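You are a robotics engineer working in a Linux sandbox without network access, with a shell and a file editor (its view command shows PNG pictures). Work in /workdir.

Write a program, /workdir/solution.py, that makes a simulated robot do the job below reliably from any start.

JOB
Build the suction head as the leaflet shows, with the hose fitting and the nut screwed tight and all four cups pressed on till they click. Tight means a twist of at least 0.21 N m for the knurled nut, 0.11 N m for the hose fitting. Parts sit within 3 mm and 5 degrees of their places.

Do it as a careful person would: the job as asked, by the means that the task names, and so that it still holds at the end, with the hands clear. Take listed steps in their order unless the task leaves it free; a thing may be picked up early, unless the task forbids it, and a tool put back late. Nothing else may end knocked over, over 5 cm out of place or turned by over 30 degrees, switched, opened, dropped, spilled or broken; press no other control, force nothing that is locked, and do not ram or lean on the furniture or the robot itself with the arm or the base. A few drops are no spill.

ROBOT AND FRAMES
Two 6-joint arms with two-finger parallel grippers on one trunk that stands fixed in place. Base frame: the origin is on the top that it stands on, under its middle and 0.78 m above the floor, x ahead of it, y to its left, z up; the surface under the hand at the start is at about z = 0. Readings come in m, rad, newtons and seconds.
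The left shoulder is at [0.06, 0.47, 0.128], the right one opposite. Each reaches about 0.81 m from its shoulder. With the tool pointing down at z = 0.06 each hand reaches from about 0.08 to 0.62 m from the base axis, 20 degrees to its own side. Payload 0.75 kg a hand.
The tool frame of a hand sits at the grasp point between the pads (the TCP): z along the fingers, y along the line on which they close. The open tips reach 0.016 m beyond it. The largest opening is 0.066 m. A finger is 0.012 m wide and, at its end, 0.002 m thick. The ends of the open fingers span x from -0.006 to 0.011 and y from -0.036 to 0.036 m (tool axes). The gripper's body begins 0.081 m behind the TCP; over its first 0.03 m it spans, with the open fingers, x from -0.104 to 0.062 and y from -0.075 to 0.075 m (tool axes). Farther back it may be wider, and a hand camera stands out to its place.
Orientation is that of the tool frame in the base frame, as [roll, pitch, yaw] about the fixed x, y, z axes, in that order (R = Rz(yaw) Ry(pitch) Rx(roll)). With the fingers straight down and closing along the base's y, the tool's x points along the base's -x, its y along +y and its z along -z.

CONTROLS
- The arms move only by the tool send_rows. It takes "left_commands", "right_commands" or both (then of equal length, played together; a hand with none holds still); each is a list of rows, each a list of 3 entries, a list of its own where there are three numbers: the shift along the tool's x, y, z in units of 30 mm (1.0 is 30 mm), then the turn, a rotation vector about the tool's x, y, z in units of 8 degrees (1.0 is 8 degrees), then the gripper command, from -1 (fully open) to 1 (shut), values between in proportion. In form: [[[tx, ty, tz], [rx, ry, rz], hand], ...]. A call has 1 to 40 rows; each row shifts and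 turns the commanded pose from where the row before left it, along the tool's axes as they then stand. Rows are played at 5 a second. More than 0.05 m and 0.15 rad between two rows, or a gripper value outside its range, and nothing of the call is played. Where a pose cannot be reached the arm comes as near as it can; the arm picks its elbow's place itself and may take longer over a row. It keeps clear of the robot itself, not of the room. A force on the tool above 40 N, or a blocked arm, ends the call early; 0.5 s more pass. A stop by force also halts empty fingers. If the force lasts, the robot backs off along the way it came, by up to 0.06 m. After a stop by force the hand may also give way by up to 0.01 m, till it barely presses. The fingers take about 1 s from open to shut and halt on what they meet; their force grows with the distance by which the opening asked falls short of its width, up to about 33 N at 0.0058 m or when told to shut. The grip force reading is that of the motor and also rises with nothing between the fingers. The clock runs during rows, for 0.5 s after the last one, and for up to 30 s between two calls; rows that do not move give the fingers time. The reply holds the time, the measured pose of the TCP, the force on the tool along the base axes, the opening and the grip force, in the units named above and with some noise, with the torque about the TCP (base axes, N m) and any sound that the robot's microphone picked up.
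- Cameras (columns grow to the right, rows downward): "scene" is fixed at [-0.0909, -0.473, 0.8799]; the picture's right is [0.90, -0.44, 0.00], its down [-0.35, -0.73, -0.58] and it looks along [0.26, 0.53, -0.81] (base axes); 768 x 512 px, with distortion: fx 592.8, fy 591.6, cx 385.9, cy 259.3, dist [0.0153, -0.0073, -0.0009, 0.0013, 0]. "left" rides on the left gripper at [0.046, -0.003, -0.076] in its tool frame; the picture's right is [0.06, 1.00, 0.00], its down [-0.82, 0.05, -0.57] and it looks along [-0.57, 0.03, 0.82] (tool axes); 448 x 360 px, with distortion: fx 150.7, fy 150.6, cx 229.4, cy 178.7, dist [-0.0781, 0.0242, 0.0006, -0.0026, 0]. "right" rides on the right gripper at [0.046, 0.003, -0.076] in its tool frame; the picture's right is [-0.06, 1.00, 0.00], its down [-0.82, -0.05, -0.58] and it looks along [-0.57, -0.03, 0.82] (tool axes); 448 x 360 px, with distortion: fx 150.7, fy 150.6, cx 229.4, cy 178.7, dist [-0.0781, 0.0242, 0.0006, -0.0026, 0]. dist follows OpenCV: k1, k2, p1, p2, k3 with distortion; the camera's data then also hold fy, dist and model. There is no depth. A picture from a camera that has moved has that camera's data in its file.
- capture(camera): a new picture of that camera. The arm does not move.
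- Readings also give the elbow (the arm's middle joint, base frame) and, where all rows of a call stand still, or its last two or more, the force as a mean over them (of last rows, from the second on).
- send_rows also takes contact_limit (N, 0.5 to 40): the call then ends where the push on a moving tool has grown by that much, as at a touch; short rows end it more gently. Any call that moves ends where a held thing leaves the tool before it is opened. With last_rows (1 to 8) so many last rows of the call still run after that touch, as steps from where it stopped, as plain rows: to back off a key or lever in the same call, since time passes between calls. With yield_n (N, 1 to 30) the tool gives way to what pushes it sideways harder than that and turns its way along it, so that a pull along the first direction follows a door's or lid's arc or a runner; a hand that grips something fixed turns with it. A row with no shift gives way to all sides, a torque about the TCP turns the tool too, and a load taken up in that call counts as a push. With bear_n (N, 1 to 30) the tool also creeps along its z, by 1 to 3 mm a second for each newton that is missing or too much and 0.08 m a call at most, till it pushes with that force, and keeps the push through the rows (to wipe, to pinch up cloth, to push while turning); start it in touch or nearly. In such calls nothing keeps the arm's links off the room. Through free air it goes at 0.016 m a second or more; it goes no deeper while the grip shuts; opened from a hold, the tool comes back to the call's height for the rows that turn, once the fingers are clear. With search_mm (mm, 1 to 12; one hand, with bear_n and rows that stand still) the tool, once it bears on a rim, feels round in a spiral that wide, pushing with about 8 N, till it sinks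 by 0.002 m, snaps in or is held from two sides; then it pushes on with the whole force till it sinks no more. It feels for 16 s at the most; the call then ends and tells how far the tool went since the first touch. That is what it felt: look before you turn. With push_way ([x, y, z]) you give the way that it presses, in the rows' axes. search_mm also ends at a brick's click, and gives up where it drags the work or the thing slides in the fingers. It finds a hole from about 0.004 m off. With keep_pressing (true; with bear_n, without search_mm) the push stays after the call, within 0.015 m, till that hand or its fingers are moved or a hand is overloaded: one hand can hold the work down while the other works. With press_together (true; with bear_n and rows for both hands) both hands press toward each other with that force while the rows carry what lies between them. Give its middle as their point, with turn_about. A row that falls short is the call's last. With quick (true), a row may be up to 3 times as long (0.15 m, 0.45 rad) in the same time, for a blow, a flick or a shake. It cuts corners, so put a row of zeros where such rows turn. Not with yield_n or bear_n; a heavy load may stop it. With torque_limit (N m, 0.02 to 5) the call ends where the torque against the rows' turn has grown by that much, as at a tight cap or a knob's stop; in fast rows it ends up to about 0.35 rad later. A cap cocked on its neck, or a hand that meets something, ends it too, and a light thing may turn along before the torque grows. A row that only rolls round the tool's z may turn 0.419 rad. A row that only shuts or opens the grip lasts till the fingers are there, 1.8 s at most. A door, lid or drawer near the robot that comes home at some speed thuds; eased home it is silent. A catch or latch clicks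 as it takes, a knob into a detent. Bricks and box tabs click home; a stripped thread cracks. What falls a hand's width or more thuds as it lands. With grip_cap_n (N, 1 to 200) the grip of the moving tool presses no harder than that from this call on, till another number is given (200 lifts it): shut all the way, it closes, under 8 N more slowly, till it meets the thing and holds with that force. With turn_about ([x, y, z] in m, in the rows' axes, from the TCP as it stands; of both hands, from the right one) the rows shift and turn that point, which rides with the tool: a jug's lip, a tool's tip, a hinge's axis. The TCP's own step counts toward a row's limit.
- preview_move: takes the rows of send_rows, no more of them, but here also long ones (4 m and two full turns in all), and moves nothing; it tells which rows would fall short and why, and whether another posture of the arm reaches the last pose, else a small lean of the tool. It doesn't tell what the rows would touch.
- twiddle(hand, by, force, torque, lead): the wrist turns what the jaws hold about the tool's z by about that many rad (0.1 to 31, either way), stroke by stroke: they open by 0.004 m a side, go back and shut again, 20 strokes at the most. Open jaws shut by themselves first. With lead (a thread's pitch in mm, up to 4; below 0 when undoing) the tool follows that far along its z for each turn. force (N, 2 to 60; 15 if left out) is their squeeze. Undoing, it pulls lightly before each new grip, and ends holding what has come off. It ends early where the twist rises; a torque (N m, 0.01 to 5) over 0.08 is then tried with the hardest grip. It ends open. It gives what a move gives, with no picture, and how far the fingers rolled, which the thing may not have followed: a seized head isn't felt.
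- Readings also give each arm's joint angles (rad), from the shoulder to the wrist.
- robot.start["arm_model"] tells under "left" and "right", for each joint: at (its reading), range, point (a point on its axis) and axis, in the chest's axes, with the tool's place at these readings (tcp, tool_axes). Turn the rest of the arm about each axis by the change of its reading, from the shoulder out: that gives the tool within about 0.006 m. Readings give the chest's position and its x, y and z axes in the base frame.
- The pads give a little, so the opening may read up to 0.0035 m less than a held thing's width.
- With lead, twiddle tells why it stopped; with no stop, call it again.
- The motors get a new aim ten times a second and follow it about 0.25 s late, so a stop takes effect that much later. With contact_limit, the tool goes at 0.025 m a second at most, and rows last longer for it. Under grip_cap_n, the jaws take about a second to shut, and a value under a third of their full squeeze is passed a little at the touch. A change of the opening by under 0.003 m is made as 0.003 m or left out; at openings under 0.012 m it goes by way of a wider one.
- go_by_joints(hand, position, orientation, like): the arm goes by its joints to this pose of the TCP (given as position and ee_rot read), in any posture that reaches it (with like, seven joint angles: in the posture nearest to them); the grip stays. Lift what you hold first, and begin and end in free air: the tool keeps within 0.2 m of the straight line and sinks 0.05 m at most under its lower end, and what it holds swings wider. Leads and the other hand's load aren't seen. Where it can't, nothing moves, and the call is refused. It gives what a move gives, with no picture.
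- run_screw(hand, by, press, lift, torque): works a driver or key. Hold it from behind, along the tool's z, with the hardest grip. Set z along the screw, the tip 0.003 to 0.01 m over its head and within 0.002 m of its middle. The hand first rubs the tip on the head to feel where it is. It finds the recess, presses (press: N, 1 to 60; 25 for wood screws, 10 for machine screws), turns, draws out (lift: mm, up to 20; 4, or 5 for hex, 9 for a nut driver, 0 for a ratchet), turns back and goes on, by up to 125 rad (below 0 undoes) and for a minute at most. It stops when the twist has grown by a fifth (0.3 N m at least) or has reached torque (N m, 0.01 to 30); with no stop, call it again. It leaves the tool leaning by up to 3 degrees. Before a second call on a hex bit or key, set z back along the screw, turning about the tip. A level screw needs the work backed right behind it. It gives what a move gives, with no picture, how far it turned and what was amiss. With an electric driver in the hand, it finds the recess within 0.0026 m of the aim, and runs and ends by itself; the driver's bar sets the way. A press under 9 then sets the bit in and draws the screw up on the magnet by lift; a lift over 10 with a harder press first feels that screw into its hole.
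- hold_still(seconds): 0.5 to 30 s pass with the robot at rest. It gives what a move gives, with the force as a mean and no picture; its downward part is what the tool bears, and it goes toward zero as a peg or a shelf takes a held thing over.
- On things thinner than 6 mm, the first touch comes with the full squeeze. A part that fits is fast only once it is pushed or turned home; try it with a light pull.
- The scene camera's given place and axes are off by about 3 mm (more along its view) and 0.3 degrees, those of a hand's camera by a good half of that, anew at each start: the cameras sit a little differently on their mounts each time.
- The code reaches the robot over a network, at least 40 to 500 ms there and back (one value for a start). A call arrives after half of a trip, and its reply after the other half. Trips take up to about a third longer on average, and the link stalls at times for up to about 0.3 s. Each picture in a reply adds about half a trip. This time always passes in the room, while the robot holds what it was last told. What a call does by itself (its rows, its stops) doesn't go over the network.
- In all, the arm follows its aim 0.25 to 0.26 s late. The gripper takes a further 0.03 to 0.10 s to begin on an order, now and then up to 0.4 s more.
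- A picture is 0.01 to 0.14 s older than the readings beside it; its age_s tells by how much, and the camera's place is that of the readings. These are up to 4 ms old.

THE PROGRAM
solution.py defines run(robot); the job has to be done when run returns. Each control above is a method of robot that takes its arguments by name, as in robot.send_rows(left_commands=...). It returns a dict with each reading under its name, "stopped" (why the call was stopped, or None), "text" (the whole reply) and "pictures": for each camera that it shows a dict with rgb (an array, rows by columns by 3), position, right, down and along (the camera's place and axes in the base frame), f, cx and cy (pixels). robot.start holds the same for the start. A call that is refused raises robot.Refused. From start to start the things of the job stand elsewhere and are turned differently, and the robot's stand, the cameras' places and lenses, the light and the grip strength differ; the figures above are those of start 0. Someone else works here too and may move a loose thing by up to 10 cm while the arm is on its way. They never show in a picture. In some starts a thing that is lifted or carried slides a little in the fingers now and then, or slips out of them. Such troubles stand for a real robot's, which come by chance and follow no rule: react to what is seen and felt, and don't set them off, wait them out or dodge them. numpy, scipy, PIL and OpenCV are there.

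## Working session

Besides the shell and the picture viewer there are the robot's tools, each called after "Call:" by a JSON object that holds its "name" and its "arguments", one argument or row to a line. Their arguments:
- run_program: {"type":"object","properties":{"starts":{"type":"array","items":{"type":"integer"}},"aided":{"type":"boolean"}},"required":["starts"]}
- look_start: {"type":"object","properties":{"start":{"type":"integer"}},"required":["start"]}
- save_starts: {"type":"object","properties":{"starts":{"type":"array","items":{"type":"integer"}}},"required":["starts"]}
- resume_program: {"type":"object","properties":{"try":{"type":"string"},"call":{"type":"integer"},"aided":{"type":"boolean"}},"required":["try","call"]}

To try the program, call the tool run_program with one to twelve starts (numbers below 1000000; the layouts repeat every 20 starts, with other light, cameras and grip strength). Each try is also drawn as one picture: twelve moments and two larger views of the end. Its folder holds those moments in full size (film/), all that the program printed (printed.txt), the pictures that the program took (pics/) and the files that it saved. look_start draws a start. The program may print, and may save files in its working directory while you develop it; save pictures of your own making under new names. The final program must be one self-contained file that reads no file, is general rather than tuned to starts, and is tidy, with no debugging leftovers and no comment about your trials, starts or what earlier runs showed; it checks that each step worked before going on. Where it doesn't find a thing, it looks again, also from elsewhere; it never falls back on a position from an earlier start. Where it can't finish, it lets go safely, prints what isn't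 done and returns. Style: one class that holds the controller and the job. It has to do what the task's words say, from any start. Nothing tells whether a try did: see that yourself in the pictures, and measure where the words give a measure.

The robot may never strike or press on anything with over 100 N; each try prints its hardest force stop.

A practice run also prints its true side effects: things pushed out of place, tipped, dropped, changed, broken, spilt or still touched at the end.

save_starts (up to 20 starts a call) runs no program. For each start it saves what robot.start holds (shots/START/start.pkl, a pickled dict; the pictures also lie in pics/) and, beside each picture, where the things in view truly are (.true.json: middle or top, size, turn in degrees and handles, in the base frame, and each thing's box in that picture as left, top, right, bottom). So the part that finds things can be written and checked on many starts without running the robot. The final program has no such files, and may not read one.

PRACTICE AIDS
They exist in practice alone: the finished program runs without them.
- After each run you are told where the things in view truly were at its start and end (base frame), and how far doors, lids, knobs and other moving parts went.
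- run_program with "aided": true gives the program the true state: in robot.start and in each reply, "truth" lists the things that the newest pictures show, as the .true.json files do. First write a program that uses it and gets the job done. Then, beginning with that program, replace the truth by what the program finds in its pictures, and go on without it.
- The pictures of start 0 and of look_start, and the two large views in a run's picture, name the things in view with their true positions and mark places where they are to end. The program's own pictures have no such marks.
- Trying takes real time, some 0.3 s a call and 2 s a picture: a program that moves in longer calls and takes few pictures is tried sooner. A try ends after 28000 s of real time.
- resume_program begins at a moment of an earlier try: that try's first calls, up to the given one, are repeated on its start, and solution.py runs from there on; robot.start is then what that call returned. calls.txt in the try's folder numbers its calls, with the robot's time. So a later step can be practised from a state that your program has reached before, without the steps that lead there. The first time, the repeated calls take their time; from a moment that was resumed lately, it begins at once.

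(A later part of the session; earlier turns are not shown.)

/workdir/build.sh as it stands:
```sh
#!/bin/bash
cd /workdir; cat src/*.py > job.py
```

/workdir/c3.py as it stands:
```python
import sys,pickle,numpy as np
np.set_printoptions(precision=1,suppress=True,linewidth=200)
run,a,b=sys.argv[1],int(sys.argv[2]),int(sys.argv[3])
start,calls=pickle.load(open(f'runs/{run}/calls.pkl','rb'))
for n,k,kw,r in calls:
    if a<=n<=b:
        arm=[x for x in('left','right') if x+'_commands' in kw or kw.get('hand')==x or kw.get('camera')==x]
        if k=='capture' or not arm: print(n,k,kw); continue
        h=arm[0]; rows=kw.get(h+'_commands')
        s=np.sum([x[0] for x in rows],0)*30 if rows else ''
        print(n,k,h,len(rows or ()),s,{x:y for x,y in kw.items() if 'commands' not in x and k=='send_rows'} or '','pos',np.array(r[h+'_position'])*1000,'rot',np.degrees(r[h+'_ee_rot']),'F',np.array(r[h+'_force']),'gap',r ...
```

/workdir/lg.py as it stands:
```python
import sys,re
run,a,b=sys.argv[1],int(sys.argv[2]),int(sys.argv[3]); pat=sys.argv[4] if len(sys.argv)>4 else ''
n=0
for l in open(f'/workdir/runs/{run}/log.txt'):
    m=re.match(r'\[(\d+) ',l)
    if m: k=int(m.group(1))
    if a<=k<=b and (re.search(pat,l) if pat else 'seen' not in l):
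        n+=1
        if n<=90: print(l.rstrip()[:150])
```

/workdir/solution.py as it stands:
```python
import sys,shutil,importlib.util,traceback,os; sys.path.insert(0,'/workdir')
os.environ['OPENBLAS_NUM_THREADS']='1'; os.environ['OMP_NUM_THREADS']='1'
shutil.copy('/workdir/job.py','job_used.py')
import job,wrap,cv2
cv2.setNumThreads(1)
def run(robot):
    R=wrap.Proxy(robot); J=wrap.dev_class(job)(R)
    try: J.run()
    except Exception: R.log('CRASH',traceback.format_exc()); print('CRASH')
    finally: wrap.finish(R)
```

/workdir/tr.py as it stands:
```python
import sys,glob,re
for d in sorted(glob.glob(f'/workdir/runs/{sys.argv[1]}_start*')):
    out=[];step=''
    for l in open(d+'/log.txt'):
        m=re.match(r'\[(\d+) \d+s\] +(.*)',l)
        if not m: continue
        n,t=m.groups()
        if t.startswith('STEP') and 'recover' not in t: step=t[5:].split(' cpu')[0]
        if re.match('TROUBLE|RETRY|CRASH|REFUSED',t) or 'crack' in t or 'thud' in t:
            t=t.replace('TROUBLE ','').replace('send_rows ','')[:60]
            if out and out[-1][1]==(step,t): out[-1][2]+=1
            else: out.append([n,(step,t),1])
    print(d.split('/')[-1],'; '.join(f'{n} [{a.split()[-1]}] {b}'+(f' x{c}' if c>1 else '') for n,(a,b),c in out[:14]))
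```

Call:
{"name": "run_program", "arguments": {
  "starts": [220,222,225,227,228,229,230,232,233,234,238,239]
}}

```text
start 220: the program ran to its end; ended at 1391 s after 633 calls; force stops 0; side effects: none; picture: runs/045_start220/film.png
truly, at the start (base frame, m): manifold block middle [0.228, -0.022, 0.037], turned -90.0 degrees; fibre gasket middle [0.363, 0.148, 0.016], turned -90.0 degrees; clamp plate middle [0.364, -0.102, 0.018], turned -90.0 degrees; cup stem middle [0.155, 0.266, 0.012], turned -152.0 degrees; cup stem middle [0.29, 0.349, 0.034], turned -143.0 degrees; cup stem middle [0.164, -0.005, 0.034], turned -14.0 degrees; cup stem middle [0.294, -0.024, 0.034], turned -139.0 degrees; bellows cup middle [0.307, 0.083, 0.019], turned 64.0 degrees; bellows cup middle [0.171, -0.293, 0.019], turned 78.0 degrees; bellows cup middle [0.305, -0.191, 0.019], turned -17.0 degrees; bellows cup middle [0.207, -0.175, 0.019], turned 96.0 degrees; knurled nut middle [0.276, 0.286, 0.016], turned -76.0 degrees; hose fitting middle [0.297, -0.293, 0.017], turned -164.0 degrees; suction kit board middle [0.288, 0.023, 0.012], turned -90.0 degrees; suction head leaflet middle [0.525, 0.225, 0.133], turned -90.0 degrees; letter m middle [0.511, -0.038, 0.03], turned -98.0 degrees
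truly, at the end (base frame, m): manifold block middle [0.227, -0.02, 0.037], turned -90.0 degrees; fibre gasket middle [0.227, -0.004, 0.039], turned -90.0 degrees; clamp plate middle [0.228, -0.004, 0.05], turned -90.0 degrees; cup stem middle [0.227, 0.039, 0.053], turned 149.0 degrees; cup stem middle [0.227, 0.079, 0.053], turned 177.0 degrees; cup stem middle [0.227, -0.048, 0.053], turned -22.0 degrees; cup stem middle [0.227, -0.088, 0.053], turned -134.0 degrees; bellows cup middle [0.227, 0.079, 0.084], turned 49.0 degrees; bellows cup middle [0.227, -0.088, 0.084], turned 92.0 degrees; bellows cup middle [0.227, -0.048, 0.084], turned -4.0 degrees; bellows cup middle [0.227, 0.039, 0.084], turned 102.0 degrees; knurled nut middle [0.227, -0.005, 0.064], turned -161.0 degrees; hose fitting middle [0.227, -0.127, 0.047], turned 29.0 degrees; suction head leaflet middle [0.525, 0.225, 0.133], turned -90.0 degrees; letter w middle [0.609, -0.384, 0.072], turned -101.0 degrees; letter a middle [0.59, -0.314, 0.072], turned -11.0 degrees
The suction head is built.

start 222: the program ran to its end; ended at 1603 s after 789 calls; force stops 0; side effects: none; picture: runs/045_start222/film.png
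truly, at the start (base frame, m): manifold block middle [0.232, -0.013, 0.037], turned -90.0 degrees; fibre gasket middle [0.367, 0.157, 0.016], turned -90.0 degrees; clamp plate middle [0.367, -0.093, 0.018], turned -90.0 degrees; cup stem middle [0.329, 0.304, 0.034], turned 152.0 degrees; cup stem middle [0.262, 0.411, 0.008], turned 172.0 degrees; cup stem middle [0.173, 0.234, 0.034], turned 17.0 degrees; cup stem middle [0.122, -0.158, 0.008], turned 95.0 degrees; bellows cup middle [0.294, -0.16, 0.019], turned 156.0 degrees; bellows cup middle [0.307, -0.037, 0.019], turned 58.0 degrees; bellows cup middle [0.272, -0.229, 0.019], turned 38.0 degrees; bellows cup middle [0.446, -0.228, 0.012], turned -151.0 degrees; knurled nut middle [0.152, 0.129, 0.013], turned -52.0 degrees; hose fitting middle [0.184, -0.266, 0.017], turned -37.0 degrees; suction kit board middle [0.292, 0.032, 0.012], turned -90.0 degrees; letter m middle [0.511, -0.038, 0.03], turned -98.0 degrees; suction head leaflet middle [0.525, 0.225, 0.133], turned -90.0 degrees
truly, at the end (base frame, m): manifold block middle [0.232, -0.014, 0.037], turned -90.0 degrees; fibre gasket middle [0.232, 0.001, 0.039], turned -90.0 degrees; clamp plate middle [0.232, 0.001, 0.05], turned -91.0 degrees; cup stem middle [0.233, 0.045, 0.053], turned 158.0 degrees; cup stem middle [0.233, 0.085, 0.053], turned 158.0 degrees; cup stem middle [0.231, -0.083, 0.053], turned -163.0 degrees; bellows cup middle [0.233, 0.045, 0.084], turned 170.0 degrees; bellows cup middle [0.233, 0.085, 0.084], turned 77.0 degrees; bellows cup middle [0.231, -0.083, 0.084], turned 58.0 degrees; bellows cup middle [0.231, -0.043, 0.084], turned 86.0 degrees; knurled nut middle [0.232, 0.001, 0.064], turned 20.0 degrees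; hose fitting middle [0.231, -0.121, 0.047], turned -90.0 degrees; letter w middle [0.609, -0.384, 0.072], turned -101.0 degrees; suction head leaflet middle [0.525, 0.225, 0.133], turned -90.0 degrees; letter a middle [0.59, -0.314, 0.072], turned -11.0 degrees; letter r middle [0.591, -0.254, 0.072], turned -101.0 degrees
The suction head is built.

start 225: the program ran to its end; ended at 1152 s after 633 calls; force stops 2, the hardest at 40 N; side effects: none; picture: runs/045_start225/film.png
truly, at the start (base frame, m): manifold block middle [0.217, -0.044, 0.035], turned 19.0 degrees; fibre gasket middle [0.41, 0.044, 0.016], turned -90.0 degrees; clamp plate middle [0.411, -0.206, 0.018], turned -90.0 degrees; cup stem middle [0.224, 0.159, 0.034], turned 96.0 degrees; cup stem middle [0.222, 0.059, 0.034], turned -114.0 degrees; cup stem middle [0.431, 0.18, 0.034], turned -67.0 degrees; cup stem middle [0.357, 0.207, 0.034], turned 146.0 degrees; bellows cup middle [0.354, -0.293, 0.019], turned 135.0 degrees; bellows cup middle [0.3, -0.223, 0.019], turned 150.0 degrees; bellows cup middle [0.399, -0.367, 0.019], turned 12.0 degrees; bellows cup middle [0.233, -0.228, 0.019], turned 10.0 degrees; knurled nut middle [0.324, 0.125, 0.016], turned 33.0 degrees; hose fitting middle [0.447, -0.395, 0.017], turned -86.0 degrees; suction kit board middle [0.335, -0.082, 0.012], turned -90.0 degrees; suction head leaflet middle [0.575, 0.125, 0.133], turned -90.0 degrees; letter m middle [0.561, -0.138, 0.03], turned -98.0 degrees
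truly, at the end (base frame, m): manifold block middle [0.318, -0.027, 0.037], turned -92.0 degrees; fibre gasket middle [0.319, -0.012, 0.039], turned -92.0 degrees; clamp plate middle [0.319, -0.011, 0.05], turned -92.0 degrees; cup stem middle [0.317, -0.095, 0.053], turned -125.0 degrees; cup stem middle [0.321, 0.032, 0.053], turned -42.0 degrees; cup stem middle [0.322, 0.072, 0.053], turned 122.0 degrees; bellows cup middle [0.318, -0.055, 0.084], turned 161.0 degrees; bellows cup middle [0.322, 0.072, 0.084], turned -151.0 degrees; bellows cup middle [0.317, -0.095, 0.084], turned 53.0 degrees; bellows cup middle [0.321, 0.032, 0.084], turned 19.0 degrees; knurled nut middle [0.319, -0.012, 0.064], turned -20.0 degrees; hose fitting middle [0.315, -0.134, 0.047], turned 83.0 degrees; letter a middle [0.64, -0.414, 0.072], turned -11.0 degrees; letter w middle [0.659, -0.484, 0.072], turned -101.0 degrees; letter r middle [0.641, -0.354, 0.072], turned -101.0 degrees
The suction head is built.

start 227: the program ran to its end; ended at 1519 s after 730 calls; force stops 0; side effects: none; picture: runs/045_start227/film.png
truly, at the start (base frame, m): manifold block middle [0.169, 0.014, 0.035], turned 117.0 degrees; fibre gasket middle [0.367, 0.107, 0.016], turned -90.0 degrees; clamp plate middle [0.367, -0.143, 0.018], turned -90.0 degrees; cup stem middle [0.296, 0.058, 0.034], turned 176.0 degrees; cup stem middle [0.296, -0.106, 0.034], turned -39.0 degrees; cup stem middle [0.373, 0.267, 0.034], turned -41.0 degrees; cup stem middle [0.278, 0.163, 0.034], turned 143.0 degrees; bellows cup middle [0.183, -0.284, 0.019], turned -14.0 degrees; bellows cup middle [0.448, -0.332, 0.012], turned 68.0 degrees; bellows cup middle [0.234, -0.22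, 0.019], turned -95.0 degrees; bellows cup middle [0.294, -0.031, 0.019], turned -147.0 degrees; knurled nut middle [0.298, 0.221, 0.016], turned -84.0 degrees; hose fitting middle [0.244, -0.149, 0.017], turned -59.0 degrees; suction head leaflet middle [0.525, 0.175, 0.133], turned -90.0 degrees; suction kit board middle [0.292, -0.018, 0.012], turned -90.0 degrees; letter m middle [0.511, -0.088, 0.03], turned -98.0 degrees
truly, at the end (base frame, m): manifold block middle [0.211, -0.031, 0.037], turned 90.0 degrees; fibre gasket middle [0.211, -0.046, 0.039], turned -90.0 degrees; clamp plate middle [0.211, -0.046, 0.05], turned -90.0 degrees; cup stem middle [0.211, -0.13, 0.053], turned -28.0 degrees; cup stem middle [0.211, 0.037, 0.053], turned -34.0 degrees; cup stem middle [0.211, -0.002, 0.053], turned 124.0 degrees; bellows cup middle [0.211, -0.09, 0.084], turned 1.0 degrees; bellows cup middle [0.211, -0.13, 0.084], turned 171.0 degrees; bellows cup middle [0.211, -0.002, 0.084], turned -83.0 degrees; bellows cup middle [0.211, 0.037, 0.084], turned -153.0 degrees; knurled nut middle [0.211, -0.046, 0.064], turned 173.0 degrees; hose fitting middle [0.211, 0.076, 0.047], turned 40.0 degrees; letter a middle [0.59, -0.364, 0.072], turned -11.0 degrees; letter w middle [0.609, -0.434, 0.072], turned -101.0 degrees; letter r middle [0.591, -0.304, 0.072], turned -101.0 degrees; suction head leaflet middle [0.525, 0.175, 0.133], turned -90.0 degrees
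The suction head is built.

start 228: the program ran to its end; ended at 1725 s after 835 calls; force stops 0; side effects: none; picture: runs/045_start228/film.png
truly, at the start (base frame, m): manifold block middle [0.158, -0.194, 0.035], turned -87.0 degrees; fibre gasket middle [0.367, 0.057, 0.016], turned -90.0 degrees; clamp plate middle [0.367, -0.193, 0.018], turned -90.0 degrees; cup stem middle [0.374, 0.302, 0.008], turned -44.0 degrees; cup stem middle [0.312, -0.091, 0.034], turned -10.0 degrees; cup stem middle [0.384, 0.195, 0.034], turned -9.0 degrees; cup stem middle [0.246, 0.239, 0.034], turned -66.0 degrees; bellows cup middle [0.393, -0.358, 0.019], turned 117.0 degrees; bellows cup middle [0.322, -0.324, 0.019], turned -7.0 degrees; bellows cup middle [0.192, -0.002, 0.019], turned 46.0 degrees; bellows cup middle [0.315, -0.386, 0.019], turned 51.0 degrees; knurled nut middle [0.31, 0.147, 0.016], turned 113.0 degrees; hose fitting middle [0.217, -0.41, 0.011], turned -113.0 degrees; suction head leaflet middle [0.525, 0.125, 0.133], turned -90.0 degrees; suction kit board middle [0.292, -0.068, 0.012], turned -90.0 degrees; letter m middle [0.511, -0.138, 0.03], turned -98.0 degrees
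truly, at the end (base frame, m): manifold block middle [0.269, -0.013, 0.037], turned -101.0 degrees; fibre gasket middle [0.272, 0.001, 0.039], turned -101.0 degrees; clamp plate middle [0.272, 0.002, 0.05], turned 80.0 degrees; cup stem middle [0.288, 0.084, 0.053], turned -146.0 degrees; cup stem middle [0.257, -0.08, 0.053], turned -9.0 degrees; cup stem middle [0.28, 0.045, 0.053], turned -79.0 degrees; bellows cup middle [0.264, -0.041, 0.084], turned 160.0 degrees; bellows cup middle [0.28, 0.045, 0.084], turned 37.0 degrees; bellows cup middle [0.288, 0.084, 0.084], turned 63.0 degrees; bellows cup middle [0.257, -0.08, 0.084], turned 93.0 degrees; knurled nut middle [0.272, 0.002, 0.064], turned 45.0 degrees; hose fitting middle [0.249, -0.118, 0.047], turned -151.0 degrees; letter a middle [0.59, -0.414, 0.072], turned -11.0 degrees; letter w middle [0.609, -0.484, 0.072], turned -101.0 degrees; letter r middle [0.591, -0.354, 0.072], turned -101.0 degrees; letter box middle [0.616, -0.433, 0.047], turned -102.0 degrees
The suction head is built.

start 229: the program ran to its end; ended at 1610 s after 710 calls; force stops 2, the hardest at 40 N; side effects: none; picture: runs/045_start229/film.png
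truly, at the start (base frame, m): manifold block middle [0.212, -0.016, 0.035], turned 162.0 degrees; fibre gasket middle [0.417, 0.107, 0.016], turned -90.0 degrees; clamp plate middle [0.417, -0.143, 0.018], turned -90.0 degrees; cup stem middle [0.34, 0.135, 0.034], turned 163.0 degrees; cup stem middle [0.171, 0.261, 0.008], turned 46.0 degrees; cup stem middle [0.42, 0.31, 0.034], turned -47.0 degrees; cup stem middle [0.23, -0.145, 0.034], turned 171.0 degrees; bellows cup middle [0.296, -0.165, 0.019], turned -174.0 degrees; bellows cup middle [0.466, -0.334, 0.019], turned 91.0 degrees; bellows cup middle [0.26, -0.326, 0.019], turned 35.0 degrees; bellows cup middle [0.315, -0.239, 0.019], turned -71.0 degrees; knurled nut middle [0.413, 0.242, 0.016], turned -35.0 degrees; hose fitting middle [0.363, -0.149, 0.017], turned 43.0 degrees; suction kit board middle [0.342, -0.018, 0.012], turned -90.0 degrees; letter r middle [0.641, -0.304, 0.072], turned -101.0 degrees; letter a middle [0.64, -0.364, 0.072], turned -11.0 degrees
truly, at the end (base frame, m): manifold block middle [0.305, -0.008, 0.037], turned -100.0 degrees; fibre gasket middle [0.308, 0.006, 0.039], turned -100.0 degrees; clamp plate middle [0.308, 0.007, 0.05], turned -100.0 degrees; cup stem middle [0.315, 0.05, 0.053], turned -171.0 degrees; cup stem middle [0.322, 0.089, 0.053], turned -119.0 degrees; cup stem middle [0.293, -0.076, 0.053], turned 166.0 degrees; bellows cup middle [0.322, 0.089, 0.084], turned 135.0 degrees; bellows cup middle [0.293, -0.076, 0.084], turned 142.0 degrees; bellows cup middle [0.3, -0.037, 0.084], turned 5.0 degrees; bellows cup middle [0.315, 0.05, 0.084], turned 168.0 degrees; knurled nut middle [0.307, 0.006, 0.064], turned -155.0 degrees; hose fitting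 middle [0.286, -0.114, 0.047], turned -25.0 degrees; letter a middle [0.64, -0.364, 0.072], turned -11.0 degrees; letter w middle [0.659, -0.434, 0.072], turned -101.0 degrees; letter r middle [0.641, -0.304, 0.072], turned -101.0 degrees
The suction head is built.

start 230: the program ran to its end; ended at 1282 s after 709 calls; force stops 0; side effects: none; picture: runs/045_start230/film.png
truly, at the start (base frame, m): manifold block middle [0.232, -0.063, 0.037], turned -90.0 degrees; fibre gasket middle [0.367, 0.107, 0.016], turned -90.0 degrees; clamp plate middle [0.367, -0.143, 0.018], turned -90.0 degrees; cup stem middle [0.124, 0.124, 0.008], turned -95.0 degrees; cup stem middle [0.152, 0.176, 0.028], turned 28.0 degrees; cup stem middle [0.31, -0.046, 0.034], turned 155.0 degrees; cup stem middle [0.262, 0.131, 0.034], turned 144.0 degrees; bellows cup middle [0.146, -0.043, 0.012], turned 113.0 degrees; bellows cup middle [0.17, -0.137, 0.019], turned 36.0 degrees; bellows cup middle [0.302, -0.103, 0.019], turned 50.0 degrees; bellows cup middle [0.212, -0.303, 0.019], turned -132.0 degrees; knurled nut middle [0.321, 0.306, 0.016], turned 104.0 degrees; hose fitting middle [0.364, -0.348, 0.017], turned -74.0 degrees; suction kit board middle [0.292, -0.018, 0.012], turned -90.0 degrees; suction head leaflet middle [0.525, 0.175, 0.133], turned -90.0 degrees; letter m middle [0.511, -0.088, 0.03], turned -98.0 degrees
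truly, at the end (base frame, m): manifold block middle [0.231, -0.064, 0.037], turned -91.0 degrees; fibre gasket middle [0.231, -0.05, 0.039], turned -91.0 degrees; clamp plate middle [0.231, -0.048, 0.05], turned -91.0 degrees; cup stem middle [0.23, -0.093, 0.053], turned 120.0 degrees; cup stem middle [0.233, 0.035, 0.053], turned 31.0 degrees; cup stem middle [0.23, -0.133, 0.053], turned 154.0 degrees; cup stem middle [0.232, -0.005, 0.053], turned 123.0 degrees; bellows cup middle [0.233, 0.035, 0.084], turned 48.0 degrees; bellows cup middle [0.23, -0.093, 0.084], turned 81.0 degrees; bellows cup middle [0.232, -0.005, 0.084], turned 64.0 degrees; bellows cup middle [0.23, -0.133, 0.084], turned -117.0 degrees; knurled nut middle [0.231, -0.049, 0.064], turned -3.0 degrees; hose fitting middle [0.229, -0.171, 0.047], turned 30.0 degrees; letter a middle [0.59, -0.364, 0.072], turned -11.0 degrees; letter w middle [0.609, -0.434, 0.072], turned -101.0 degrees; letter r middle [0.591, -0.304, 0.072], turned -101.0 degrees
The suction head is built.

start 232: the program ran to its end; ended at 1391 s after 704 calls; force stops 0; side effects: none; picture: runs/045_start232/film.png
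truly, at the start (base frame, m): manifold block middle [0.236, -0.173, 0.035], turned -13.0 degrees; fibre gasket middle [0.417, 0.057, 0.016], turned -90.0 degrees; clamp plate middle [0.417, -0.193, 0.018], turned -90.0 degrees; cup stem middle [0.226, 0.103, 0.034], turned -30.0 degrees; cup stem middle [0.362, 0.071, 0.034], turned 30.0 degrees; cup stem middle [0.414, 0.27, 0.028], turned -152.0 degrees; cup stem middle [0.309, 0.074, 0.034], turned -132.0 degrees; bellows cup middle [0.271, -0.294, 0.019], turned -55.0 degrees; bellows cup middle [0.224, -0.363, 0.019], turned -38.0 degrees; bellows cup middle [0.344, -0.298, 0.019], turned -172.0 degrees; bellows cup middle [0.495, -0.374, 0.013], turned 91.0 degrees; knurled nut middle [0.399, 0.217, 0.016], turned -34.0 degrees; hose fitting middle [0.36, -0.394, 0.017], turned -24.0 degrees; suction kit board middle [0.342, -0.068, 0.012], turned -90.0 degrees; suction head leaflet middle [0.575, 0.125, 0.133], turned -90.0 degrees; letter m middle [0.561, -0.138, 0.03], turned -98.0 degrees
truly, at the end (base frame, m): manifold block middle [0.247, -0.09, 0.037], turned -90.0 degrees; fibre gasket middle [0.247, -0.075, 0.039], turned -90.0 degrees; clamp plate middle [0.247, -0.074, 0.05], turned -90.0 degrees; cup stem middle [0.247, -0.03, 0.053], turned -32.0 degrees; cup stem middle [0.247, -0.158, 0.053], turned 28.0 degrees; cup stem middle [0.247, 0.009, 0.053], turned 140.0 degrees; cup stem middle [0.247, -0.118, 0.053], turned -142.0 degrees; bellows cup middle [0.247, 0.009, 0.084], turned -22.0 degrees; bellows cup middle [0.247, -0.118, 0.084], turned -9.0 degrees; bellows cup middle [0.247, -0.03, 0.084], turned -134.0 degrees; bellows cup middle [0.247, -0.158, 0.084], turned -104.0 degrees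; knurled nut middle [0.247, -0.075, 0.064], turned -8.0 degrees; hose fitting middle [0.248, -0.197, 0.047], turned -40.0 degrees; letter a middle [0.64, -0.414, 0.072], turned -11.0 degrees; letter w middle [0.659, -0.484, 0.072], turned -101.0 degrees; letter r middle [0.641, -0.354, 0.072], turned -101.0 degrees
The suction head is built.

start 233: the program ran to its end; ended at 1443 s after 826 calls; force stops 0; side effects: none; picture: runs/045_start233/film.png
truly, at the start (base frame, m): manifold block middle [0.157, -0.031, 0.035], turned -104.0 degrees; fibre gasket middle [0.367, 0.107, 0.016], turned -90.0 degrees; clamp plate middle [0.367, -0.143, 0.018], turned -90.0 degrees; cup stem middle [0.311, 0.212, 0.034], turned -99.0 degrees; cup stem middle [0.271, -0.004, 0.034], turned 110.0 degrees; cup stem middle [0.369, 0.353, 0.008], turned 164.0 degrees; cup stem middle [0.185, 0.267, 0.034], turned -99.0 degrees; bellows cup middle [0.42, -0.175, 0.019], turned 169.0 degrees; bellows cup middle [0.176, -0.374, 0.012], turned -158.0 degrees; bellows cup middle [0.245, -0.371, 0.012], turned -125.0 degrees; bellows cup middle [0.349, -0.286, 0.019], turned 129.0 degrees; knurled nut middle [0.291, 0.265, 0.016], turned -54.0 degrees; hose fitting middle [0.177, -0.198, 0.017], turned 75.0 degrees; suction head leaflet middle [0.525, 0.175, 0.133], turned -90.0 degrees; suction kit board middle [0.292, -0.018, 0.012], turned -90.0 degrees; letter r middle [0.591, -0.304, 0.072], turned -101.0 degrees
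truly, at the end (base frame, m): manifold block middle [0.212, -0.032, 0.037], turned -90.0 degrees; fibre gasket middle [0.211, -0.017, 0.039], turned -89.0 degrees; clamp plate middle [0.212, -0.016, 0.05], turned -90.0 degrees; cup stem middle [0.212, -0.061, 0.053], turned -124.0 degrees; cup stem middle [0.212, -0.101, 0.053], turned 110.0 degrees; cup stem middle [0.211, 0.067, 0.053], turned -25.0 degrees; cup stem middle [0.212, 0.027, 0.053], turned -106.0 degrees; bellows cup middle [0.211, 0.067, 0.084], turned -166.0 degrees; bellows cup middle [0.212, -0.101, 0.084], turned -165.0 degrees; bellows cup middle [0.212, -0.061, 0.084], turned -106.0 degrees; bellows cup middle [0.212, 0.027, 0.084], turned 166.0 degrees; knurled nut middle [0.211, -0.017, 0.064], turned -136.0 degrees; hose fitting middle [0.212, -0.139, 0.047], turned -90.0 degrees; letter a middle [0.59, -0.364, 0.072], turned -11.0 degrees; letter w middle [0.609, -0.434, 0.072], turned -101.0 degrees; letter r middle [0.591, -0.304, 0.072], turned -101.0 degrees
The suction head is built.

start 234: the program ran to its end; ended at 1322 s after 748 calls; force stops 0; side effects: none; picture: runs/045_start234/film.png
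truly, at the start (base frame, m): manifold block middle [0.192, -0.04, 0.035], turned -170.0 degrees; fibre gasket middle [0.356, 0.061, 0.016], turned -90.0 degrees; clamp plate middle [0.357, -0.189, 0.018], turned -90.0 degrees; cup stem middle [0.226, 0.306, 0.008], turned 17.0 degrees; cup stem middle [0.173, -0.146, 0.034], turned -95.0 degrees; cup stem middle [0.364, 0.236, 0.034], turned 116.0 degrees; cup stem middle [0.298, 0.14, 0.034], turned 95.0 degrees; bellows cup middle [0.227, -0.384, 0.019], turned -20.0 degrees; bellows cup middle [0.239, -0.205, 0.019], turned -72.0 degrees; bellows cup middle [0.206, -0.303, 0.019], turned -136.0 degrees; bellows cup middle [0.431, -0.258, 0.012], turned 80.0 degrees; knurled nut middle [0.258, 0.095, 0.016], turned 56.0 degrees; hose fitting middle [0.369, -0.361, 0.017], turned -138.0 degrees; suction head leaflet middle [0.525, 0.125, 0.133], turned -90.0 degrees; suction kit board middle [0.282, -0.064, 0.012], turned -90.0 degrees; letter m middle [0.511, -0.138, 0.03], turned -98.0 degrees
truly, at the end (base frame, m): manifold block middle [0.261, -0.009, 0.037], turned -90.0 degrees; fibre gasket middle [0.262, 0.005, 0.039], turned -90.0 degrees; clamp plate middle [0.261, 0.006, 0.05], turned -90.0 degrees; cup stem middle [0.262, 0.09, 0.053], turned 22.0 degrees; cup stem middle [0.261, -0.078, 0.053], turned -104.0 degrees; cup stem middle [0.261, 0.05, 0.053], turned 131.0 degrees; bellows cup middle [0.261, -0.078, 0.084], turned 8.0 degrees; bellows cup middle [0.262, 0.09, 0.084], turned -34.0 degrees; bellows cup middle [0.261, -0.038, 0.084], turned -121.0 degrees; bellows cup middle [0.261, 0.05, 0.084], turned 4.0 degrees; knurled nut middle [0.261, 0.006, 0.064], turned -37.0 degrees;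 hose fitting middle [0.261, -0.116, 0.047], turned -31.0 degrees; letter a middle [0.59, -0.414, 0.072], turned -11.0 degrees; letter w middle [0.609, -0.484, 0.072], turned -101.0 degrees; letter r middle [0.591, -0.354, 0.072], turned -101.0 degrees; letter box middle [0.616, -0.433, 0.047], turned -102.0 degrees
The suction head is built.

start 238: the program ran to its end; ended at 1521 s after 763 calls; force stops 0; side effects: none; picture: runs/045_start238/film.png
truly, at the start (base frame, m): manifold block middle [0.193, -0.082, 0.035], turned -26.0 degrees; fibre gasket middle [0.367, 0.057, 0.016], turned -90.0 degrees; clamp plate middle [0.367, -0.193, 0.018], turned -90.0 degrees; cup stem middle [0.302, 0.255, 0.034], turned 89.0 degrees; cup stem middle [0.187, 0.208, 0.034], turned 127.0 degrees; cup stem middle [0.122, 0.051, 0.008], turned 92.0 degrees; cup stem middle [0.227, -0.186, 0.034], turned 64.0 degrees; bellows cup middle [0.324, -0.354, 0.019], turned -157.0 degrees; bellows cup middle [0.19, -0.381, 0.019], turned 135.0 degrees; bellows cup middle [0.194, -0.285, 0.019], turned -78.0 degrees; bellows cup middle [0.402, -0.328, 0.019], turned 148.0 degrees; knurled nut middle [0.347, 0.253, 0.016], turned 43.0 degrees; hose fitting middle [0.292, -0.191, 0.017], turned 20.0 degrees; suction kit board middle [0.292, -0.068, 0.012], turned -90.0 degrees; suction head leaflet middle [0.525, 0.125, 0.133], turned -90.0 degrees; letter m middle [0.511, -0.138, 0.03], turned -98.0 degrees
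truly, at the end (base frame, m): manifold block middle [0.271, -0.017, 0.037], turned -90.0 degrees; fibre gasket middle [0.271, -0.002, 0.039], turned -90.0 degrees; clamp plate middle [0.27, -0.002, 0.05], turned -91.0 degrees; cup stem middle [0.272, 0.081, 0.053], turned 75.0 degrees; cup stem middle [0.271, 0.041, 0.053], turned 128.0 degrees; cup stem middle [0.27, -0.087, 0.053], turned 69.0 degrees; bellows cup middle [0.27, -0.046, 0.084], turned -126.0 degrees; bellows cup middle [0.27, -0.087, 0.084], turned 162.0 degrees; bellows cup middle [0.272, 0.081, 0.084], turned -79.0 degrees; bellows cup middle [0.271, 0.041, 0.084], turned -170.0 degrees; knurled nut middle [0.271, -0.002, 0.064], turned -25.0 degrees; hose fitting middle [0.27, -0.124, 0.047], turned 155.0 degrees; letter a middle [0.59, -0.414, 0.072], turned -11.0 degrees; letter w middle [0.609, -0.484, 0.072], turned -101.0 degrees; letter r middle [0.591, -0.354, 0.072], turned -101.0 degrees; letter box middle [0.616, -0.433, 0.047], turned -102.0 degrees
The suction head is built.

start 239: the program ran to its end; ended at 1318 s after 717 calls; force stops 0; side effects: none; picture: runs/045_start239/film.png
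truly, at the start (base frame, m): manifold block middle [0.209, -0.13, 0.037], turned -70.0 degrees; fibre gasket middle [0.367, 0.057, 0.016], turned -90.0 degrees; clamp plate middle [0.367, -0.193, 0.018], turned -90.0 degrees; cup stem middle [0.204, 0.036, 0.034], turned -66.0 degrees; cup stem middle [0.18, 0.184, 0.034], turned 25.0 degrees; cup stem middle [0.166, 0.304, 0.008], turned 2.0 degrees; cup stem middle [0.252, 0.302, 0.008], turned 170.0 degrees; bellows cup middle [0.31, -0.015, 0.019], turned 65.0 degrees; bellows cup middle [0.233, -0.407, 0.013], turned -50.0 degrees; bellows cup middle [0.388, -0.396, 0.019], turned -127.0 degrees; bellows cup middle [0.315, -0.422, 0.013], turned -14.0 degrees; knurled nut middle [0.343, 0.241, 0.016], turned 169.0 degrees; hose fitting middle [0.417, -0.207, 0.017], turned 179.0 degrees; suction kit board middle [0.292, -0.068, 0.012], turned -90.0 degrees; suction head leaflet middle [0.526, 0.121, 0.133], turned -90.0 degrees; letter m middle [0.511, -0.138, 0.03], turned -98.0 degrees
truly, at the end (base frame, m): manifold block middle [0.238, -0.085, 0.037], turned -100.0 degrees; fibre gasket middle [0.241, -0.07, 0.039], turned -100.0 degrees; clamp plate middle [0.241, -0.069, 0.05], turned -100.0 degrees; cup stem middle [0.225, -0.152, 0.053], turned -84.0 degrees; cup stem middle [0.256, 0.012, 0.053], turned 71.0 degrees; cup stem middle [0.249, -0.026, 0.053], turned -17.0 degrees; bellows cup middle [0.256, 0.012, 0.084], turned 29.0 degrees; bellows cup middle [0.233, -0.113, 0.084], turned -12.0 degrees; bellows cup middle [0.249, -0.026, 0.084], turned -68.0 degrees; bellows cup middle [0.225, -0.152, 0.084], turned -51.0 degrees; knurled nut middle [0.241, -0.07, 0.064], turned 108.0 degrees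; hose fitting middle [0.219, -0.19, 0.047], turned 29.0 degrees; letter a middle [0.59, -0.414, 0.072], turned -11.0 degrees; letter w middle [0.609, -0.484, 0.072], turned -101.0 degrees; letter r middle [0.591, -0.354, 0.072], turned -101.0 degrees; letter box middle [0.616, -0.433, 0.047], turned -102.0 degrees
The suction head is built.
```

```bash
cd /workdir && python3 mkfinal.py; cp final.py final_045.py; cp final.py solution.py; python3 tr.py 045 | cut -c1-400; grep -h "stroke True" runs/045_start*/log.txt | awk '{print $5,$11}' | sort | uniq -c | sort -k2,2 -k3,3n | head -60 | tr '\n' ';'
```

```text
UNUSED def __init__
attrs never read set()
2001 lines
045_start220 
045_start222 143 [gasket] the gasket slipped out of the fingers; 332 [stems] REFUSED go_by_joints it found no way there; nothing moved; 332 [stems] CRASH Traceback (most recent call last):
045_start225 
045_start227 
045_start228 143 [fitting] RETRY fitting 2.12; 382 [plate] the plate is not where it was
045_start229 417 [plate] the plate slipped out of the fingers
045_start230 
045_start232 
045_start233 
045_start234 
045_start238 
045_start239 
      1 True -0.20;      4 True -0.19;      1 True -0.17;      1 True -0.15;      1 True -0.14;      1 True -0.12;      2 True -0.11;      1 True -0.08;      2 True -0.07;      2 True -0.05;      2 True -0.04;      1 True -0.03;      1 True -0.02;      2 True 0.01;      1 True 0.02;      1 True 0.03;
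```

```bash
cd /workdir && grep -n "#" final.py | grep -v "^.*# ---" | head -30; grep -n "note\|mark(\|open(\|import \|print(" final.py; tail -45 final.py
```

```text
193:    # What stands behind the board (the leaflet on its stand, and stock), in the board's frame.
199:# One finger with the jaws shut, and the gripper's body, in the tool frame.
393:# Colours, from the logarithms of red to green, of brightness and of blue to green, each beside the board's wood.
409:# Where the left hand looks from in a survey: x, y, z, and yaw and tilt in degrees. The right hand mirrors it.
416:# The planes that bound the work area; the first is the table's top.
8:from itertools import product
9:from operator import itemgetter
10:from types import SimpleNamespace
12:import cv2
13:import numpy as np
14:from scipy.spatial import ConvexHull
15:from scipy.spatial.transform import Rotation
1995:            print(f'Not done: {", ".join(name for name, _ in self.steps_left())}. Last trouble: {trouble}.')
1997:            print('The suction head is built.')
        def loose(*things):
            return any(thing.seat is None for thing in things)

        steps = ((not self.surveyed, 'find the parts', self.find_all),
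                 (not self.block_ready, 'lay the block ready', self.settle_block),
                 (loose(self.fitting), 'put in the hose fitting', lambda: self.mount(self.fitting, PORT)),
                 (not self.fitting.fast, 'tighten the hose fitting', lambda: self.tighten(self.fitting)),
                 (loose(self.gasket), 'lay on the gasket', lambda: self.mount(self.gasket, 0)),
                 (loose(*self.stems), 'put in the stems', lambda: self.mount_next(self.stems, -1)),
                 (loose(self.plate), 'lay on the clamp plate', lambda: self.mount(self.plate, 0)),
                 (loose(self.nut), 'put on the nut', lambda: self.mount(self.nut, 0)),
                 (not self.nut.fast, 'tighten the nut', lambda: self.tighten(self.nut)),
                 (loose(*self.cups), 'put on the cups', lambda: self.mount_next(self.cups, 1)),
                 (not all(cup.fast for cup in self.cups), 'press on the cups', self.press_next))
        return [(name, step) for left, name, step in steps if left]

    def attempt(self, *actions):
        """Runs actions. Gives what went wrong, or None."""
        try:
            for action in actions:
                action()
        except Exception as trouble:
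            self.bad_poses.append(self.target)
            return str(trouble)
        return None

    def run(self):
        trouble, failures = None, []
        while self.steps_left() and len(failures) < 40:
            name, step = self.steps_left()[0]
            if failures.count(name) > 12:
                break
            trouble = self.attempt(self.recover if trouble else step)
            failures += [name] * bool(trouble)
        for _ in range(3):
            if self.attempt(self.draw_back) is None:
                break
        if self.steps_left():
            print(f'Not done: {", ".join(name for name, _ in self.steps_left())}. Last trouble: {trouble}.')
        else:
            print('The suction head is built.')


def run(robot):
    SuctionHeadJob(robot).run()
```

```bash
cd /workdir && python3 lg.py 045_start222 300 372 | grep -v "shows\|spot" | head -50; python3 c3.py 045_start222 326 337 | cut -c1-220; grep -l REFUSED runs/0[34]*/log.txt
```

```text
[304 625s]    approach left 24.0 [ 0.4 -0.3 -2.3]
[307 630s]    approach left 18.0 [-0.8 -0.5  0.8]
[307 630s] line up stem
[310 639s] shake 0 from 12.71 to 5.69 [-44.8  -0.4  -7.3]
[311 641s] sunk stem 0.32 0.0
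[316 648s] STEP put in the stems cpu 56
[320 655s] inspect stem 429 0.54 [269.  380.8  14.1] [ 0.4 -0.6  0.4] 100
[320 655s] fetch stem left 1.65 60.0
[320 655s] route 13 3.0
[324 668s]    approach left 14 [-1.  -2.   1.2]
[328 674s]    approach left 0 [ 1.2  0.6 -0. ]
[330 677s]    shut 8.4
[330 677s] take stem gap 0.0084 centred by -0.81
[332 679s]    send_rows  {'left hand out of reach, approached as far as the arm can': "row 1 (row 1: the arm would meet the robot's body; short by 0.0
[332 679s] REFUSED go_by_joints it found no way there; nothing moved
[332 679s] TROUBLE CRASH Traceback (most recent call last):
  File "/workdir/job.py", line 2004, in attempt
    action()
    ~~~~~~^^
  File "/workdir/job.py", line 1992, in <lambda>
    (loose(*self.stems), 'put in the stems', lambda: self.mount_next(self.stems, -1)),
                                                     ~~~~~~~~~~~~~~~^^^^^^^^^^^^^^^^
  File "/workdir/job.py", line 1918, in mount_next
    self.mount(max((part for part in parts if part.seat is None), key=turn),
    ~~~~~~~~~~^^^^^^^^^^^^^^^^^^^^^^^^^^^^^^^^^^^^^^^^^^^^^^^^^^^^^^^^^^^^^^
               max(free, key=lambda x: side * x * self.where(self.block)[1, 0]))
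               ^^^^^^^^^^^^^^^^^^^^^^^^^^^^^^^^^^^^^^^^^^^^^^^^^^^^^^^^^^^^^^^^^
  File "/workdir/job.py", line 1796, in mount
    goal = self.line_up(arm, self.block, seat, how.entry)
  File "/workdir/job.py", line 1595, in line_up
    self.travel(arm, over)
    ~~~~~~~~~~~^^^^^^^^^^^
  File "/workdir/job.py", line 1187, in travel
    self.sync(arm)
    ~~~~~~~~~^^^^^
  File "/workdir/job.py", line 1009, in sync
    self.read(self.robot.go_by_joints(hand=arm.name, position=T[:3, 3].tolist(),
              ~~~~~~~~~~~~~~~~~~~~~~~^^^^^^^^^^^^^^^^^^^^^^^^^^^^^^^^^^^^^^^^^^^
                                      orientation=Rotation.from_matrix(T[:3, :3]).as_euler('xyz').tolist(),
                                      ^^^^^^^^^^^^^^^^^^^^^^^^^^^^^^^^^^^^^^^^^^^^^^^^^^^^^^^^^^^^^^^^^^^^^
                                      like=np.insert(arm.q * arm.signs, 2, 0).tolist()))
                                      ^^^^^^^^^^^^^^^^^^^^^^^^^^^^^^^^^^^^^^^^^^^^^^^^^
  File "/workdir/wrap.py", line 14, in call
    try: r=fn(**kw)
           ~~^^^^^^
           ~~~~~~~~~~~~^^
326 send_rows left 6 [-1.6  1.2  6.5]  pos [256.3 418.9  20.1] rot [-178.8  -39.8  -84.6] F [-0.6  2.5  4.8] gap 0.0275  
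327 send_rows left 6 [-1.8  0.4  2.1]  pos [255.2 418.   17.9] rot [-178.4  -40.3  -84.8] F [1.8 1.2 4.9] gap 0.0275  
328 send_rows left 6 [-2.1 -0.3  1.9]  pos [254.4 418.2  15.2] rot [-178.8  -40.3  -84.8] F [-1.2 -0.5  5. ] gap 0.0277  
329 send_rows left 2 [-0.4  0.3 -1.1]  pos [254.3 418.4  15.2] rot [-178.9  -40.3  -84.7] F [-0.4 -2.2  1.4] gap 0.0275  
330 send_rows left 2 [0. 0. 0.] {'grip_cap_n': 200} pos [254.7 419.6  15.1] rot [-178.6  -40.3  -84.8] F [-0.9 -2.4  2. ] gap 0.0084  
331 capture {'camera': 'left'}
332 send_rows left 6 [ 30.9  -1.1 -36.7]  pos [252.5 419.1  15.7] rot [-179.3  -40.6  -84.6] F [ 1.9 -1.1 -8.1] gap 0.0086  
333 hold_still {'seconds': 0.5}
334 send_rows left 6 [ 72.7  -1.1 -84.7]  pos [251.1 418.4 126.1] rot [-179.7  -40.7  -84.2] F [ 1.  -1.5 -7. ] gap 0.0086  
335 go_by_joints left 0   pos [250.7 418.9 125.9] rot [-179.8  -40.4  -84.2] F [ 1.8  1.7 -0.4] gap 0.0086  
336 send_rows left 15 [-59.9  -1.5  65.5]  pos [254.1 421.5  36.4] rot [-178.4  -39.8  -85.2] F [0.3 1.2 4.3] gap 0.0086  
337 capture {'camera': 'left'}
runs/045_start222/log.txt
```

```bash
cd /workdir && cmp solution.py final_045.py && echo same && wc -l solution.py && ls runs | tail -15
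```

```text
same
2001 solution.py
043_start216
043_start217
044_start216
045_start220
045_start222
045_start225
045_start227
045_start228
045_start229
045_start230
045_start232
045_start233
045_start234
045_start238
045_start239
```

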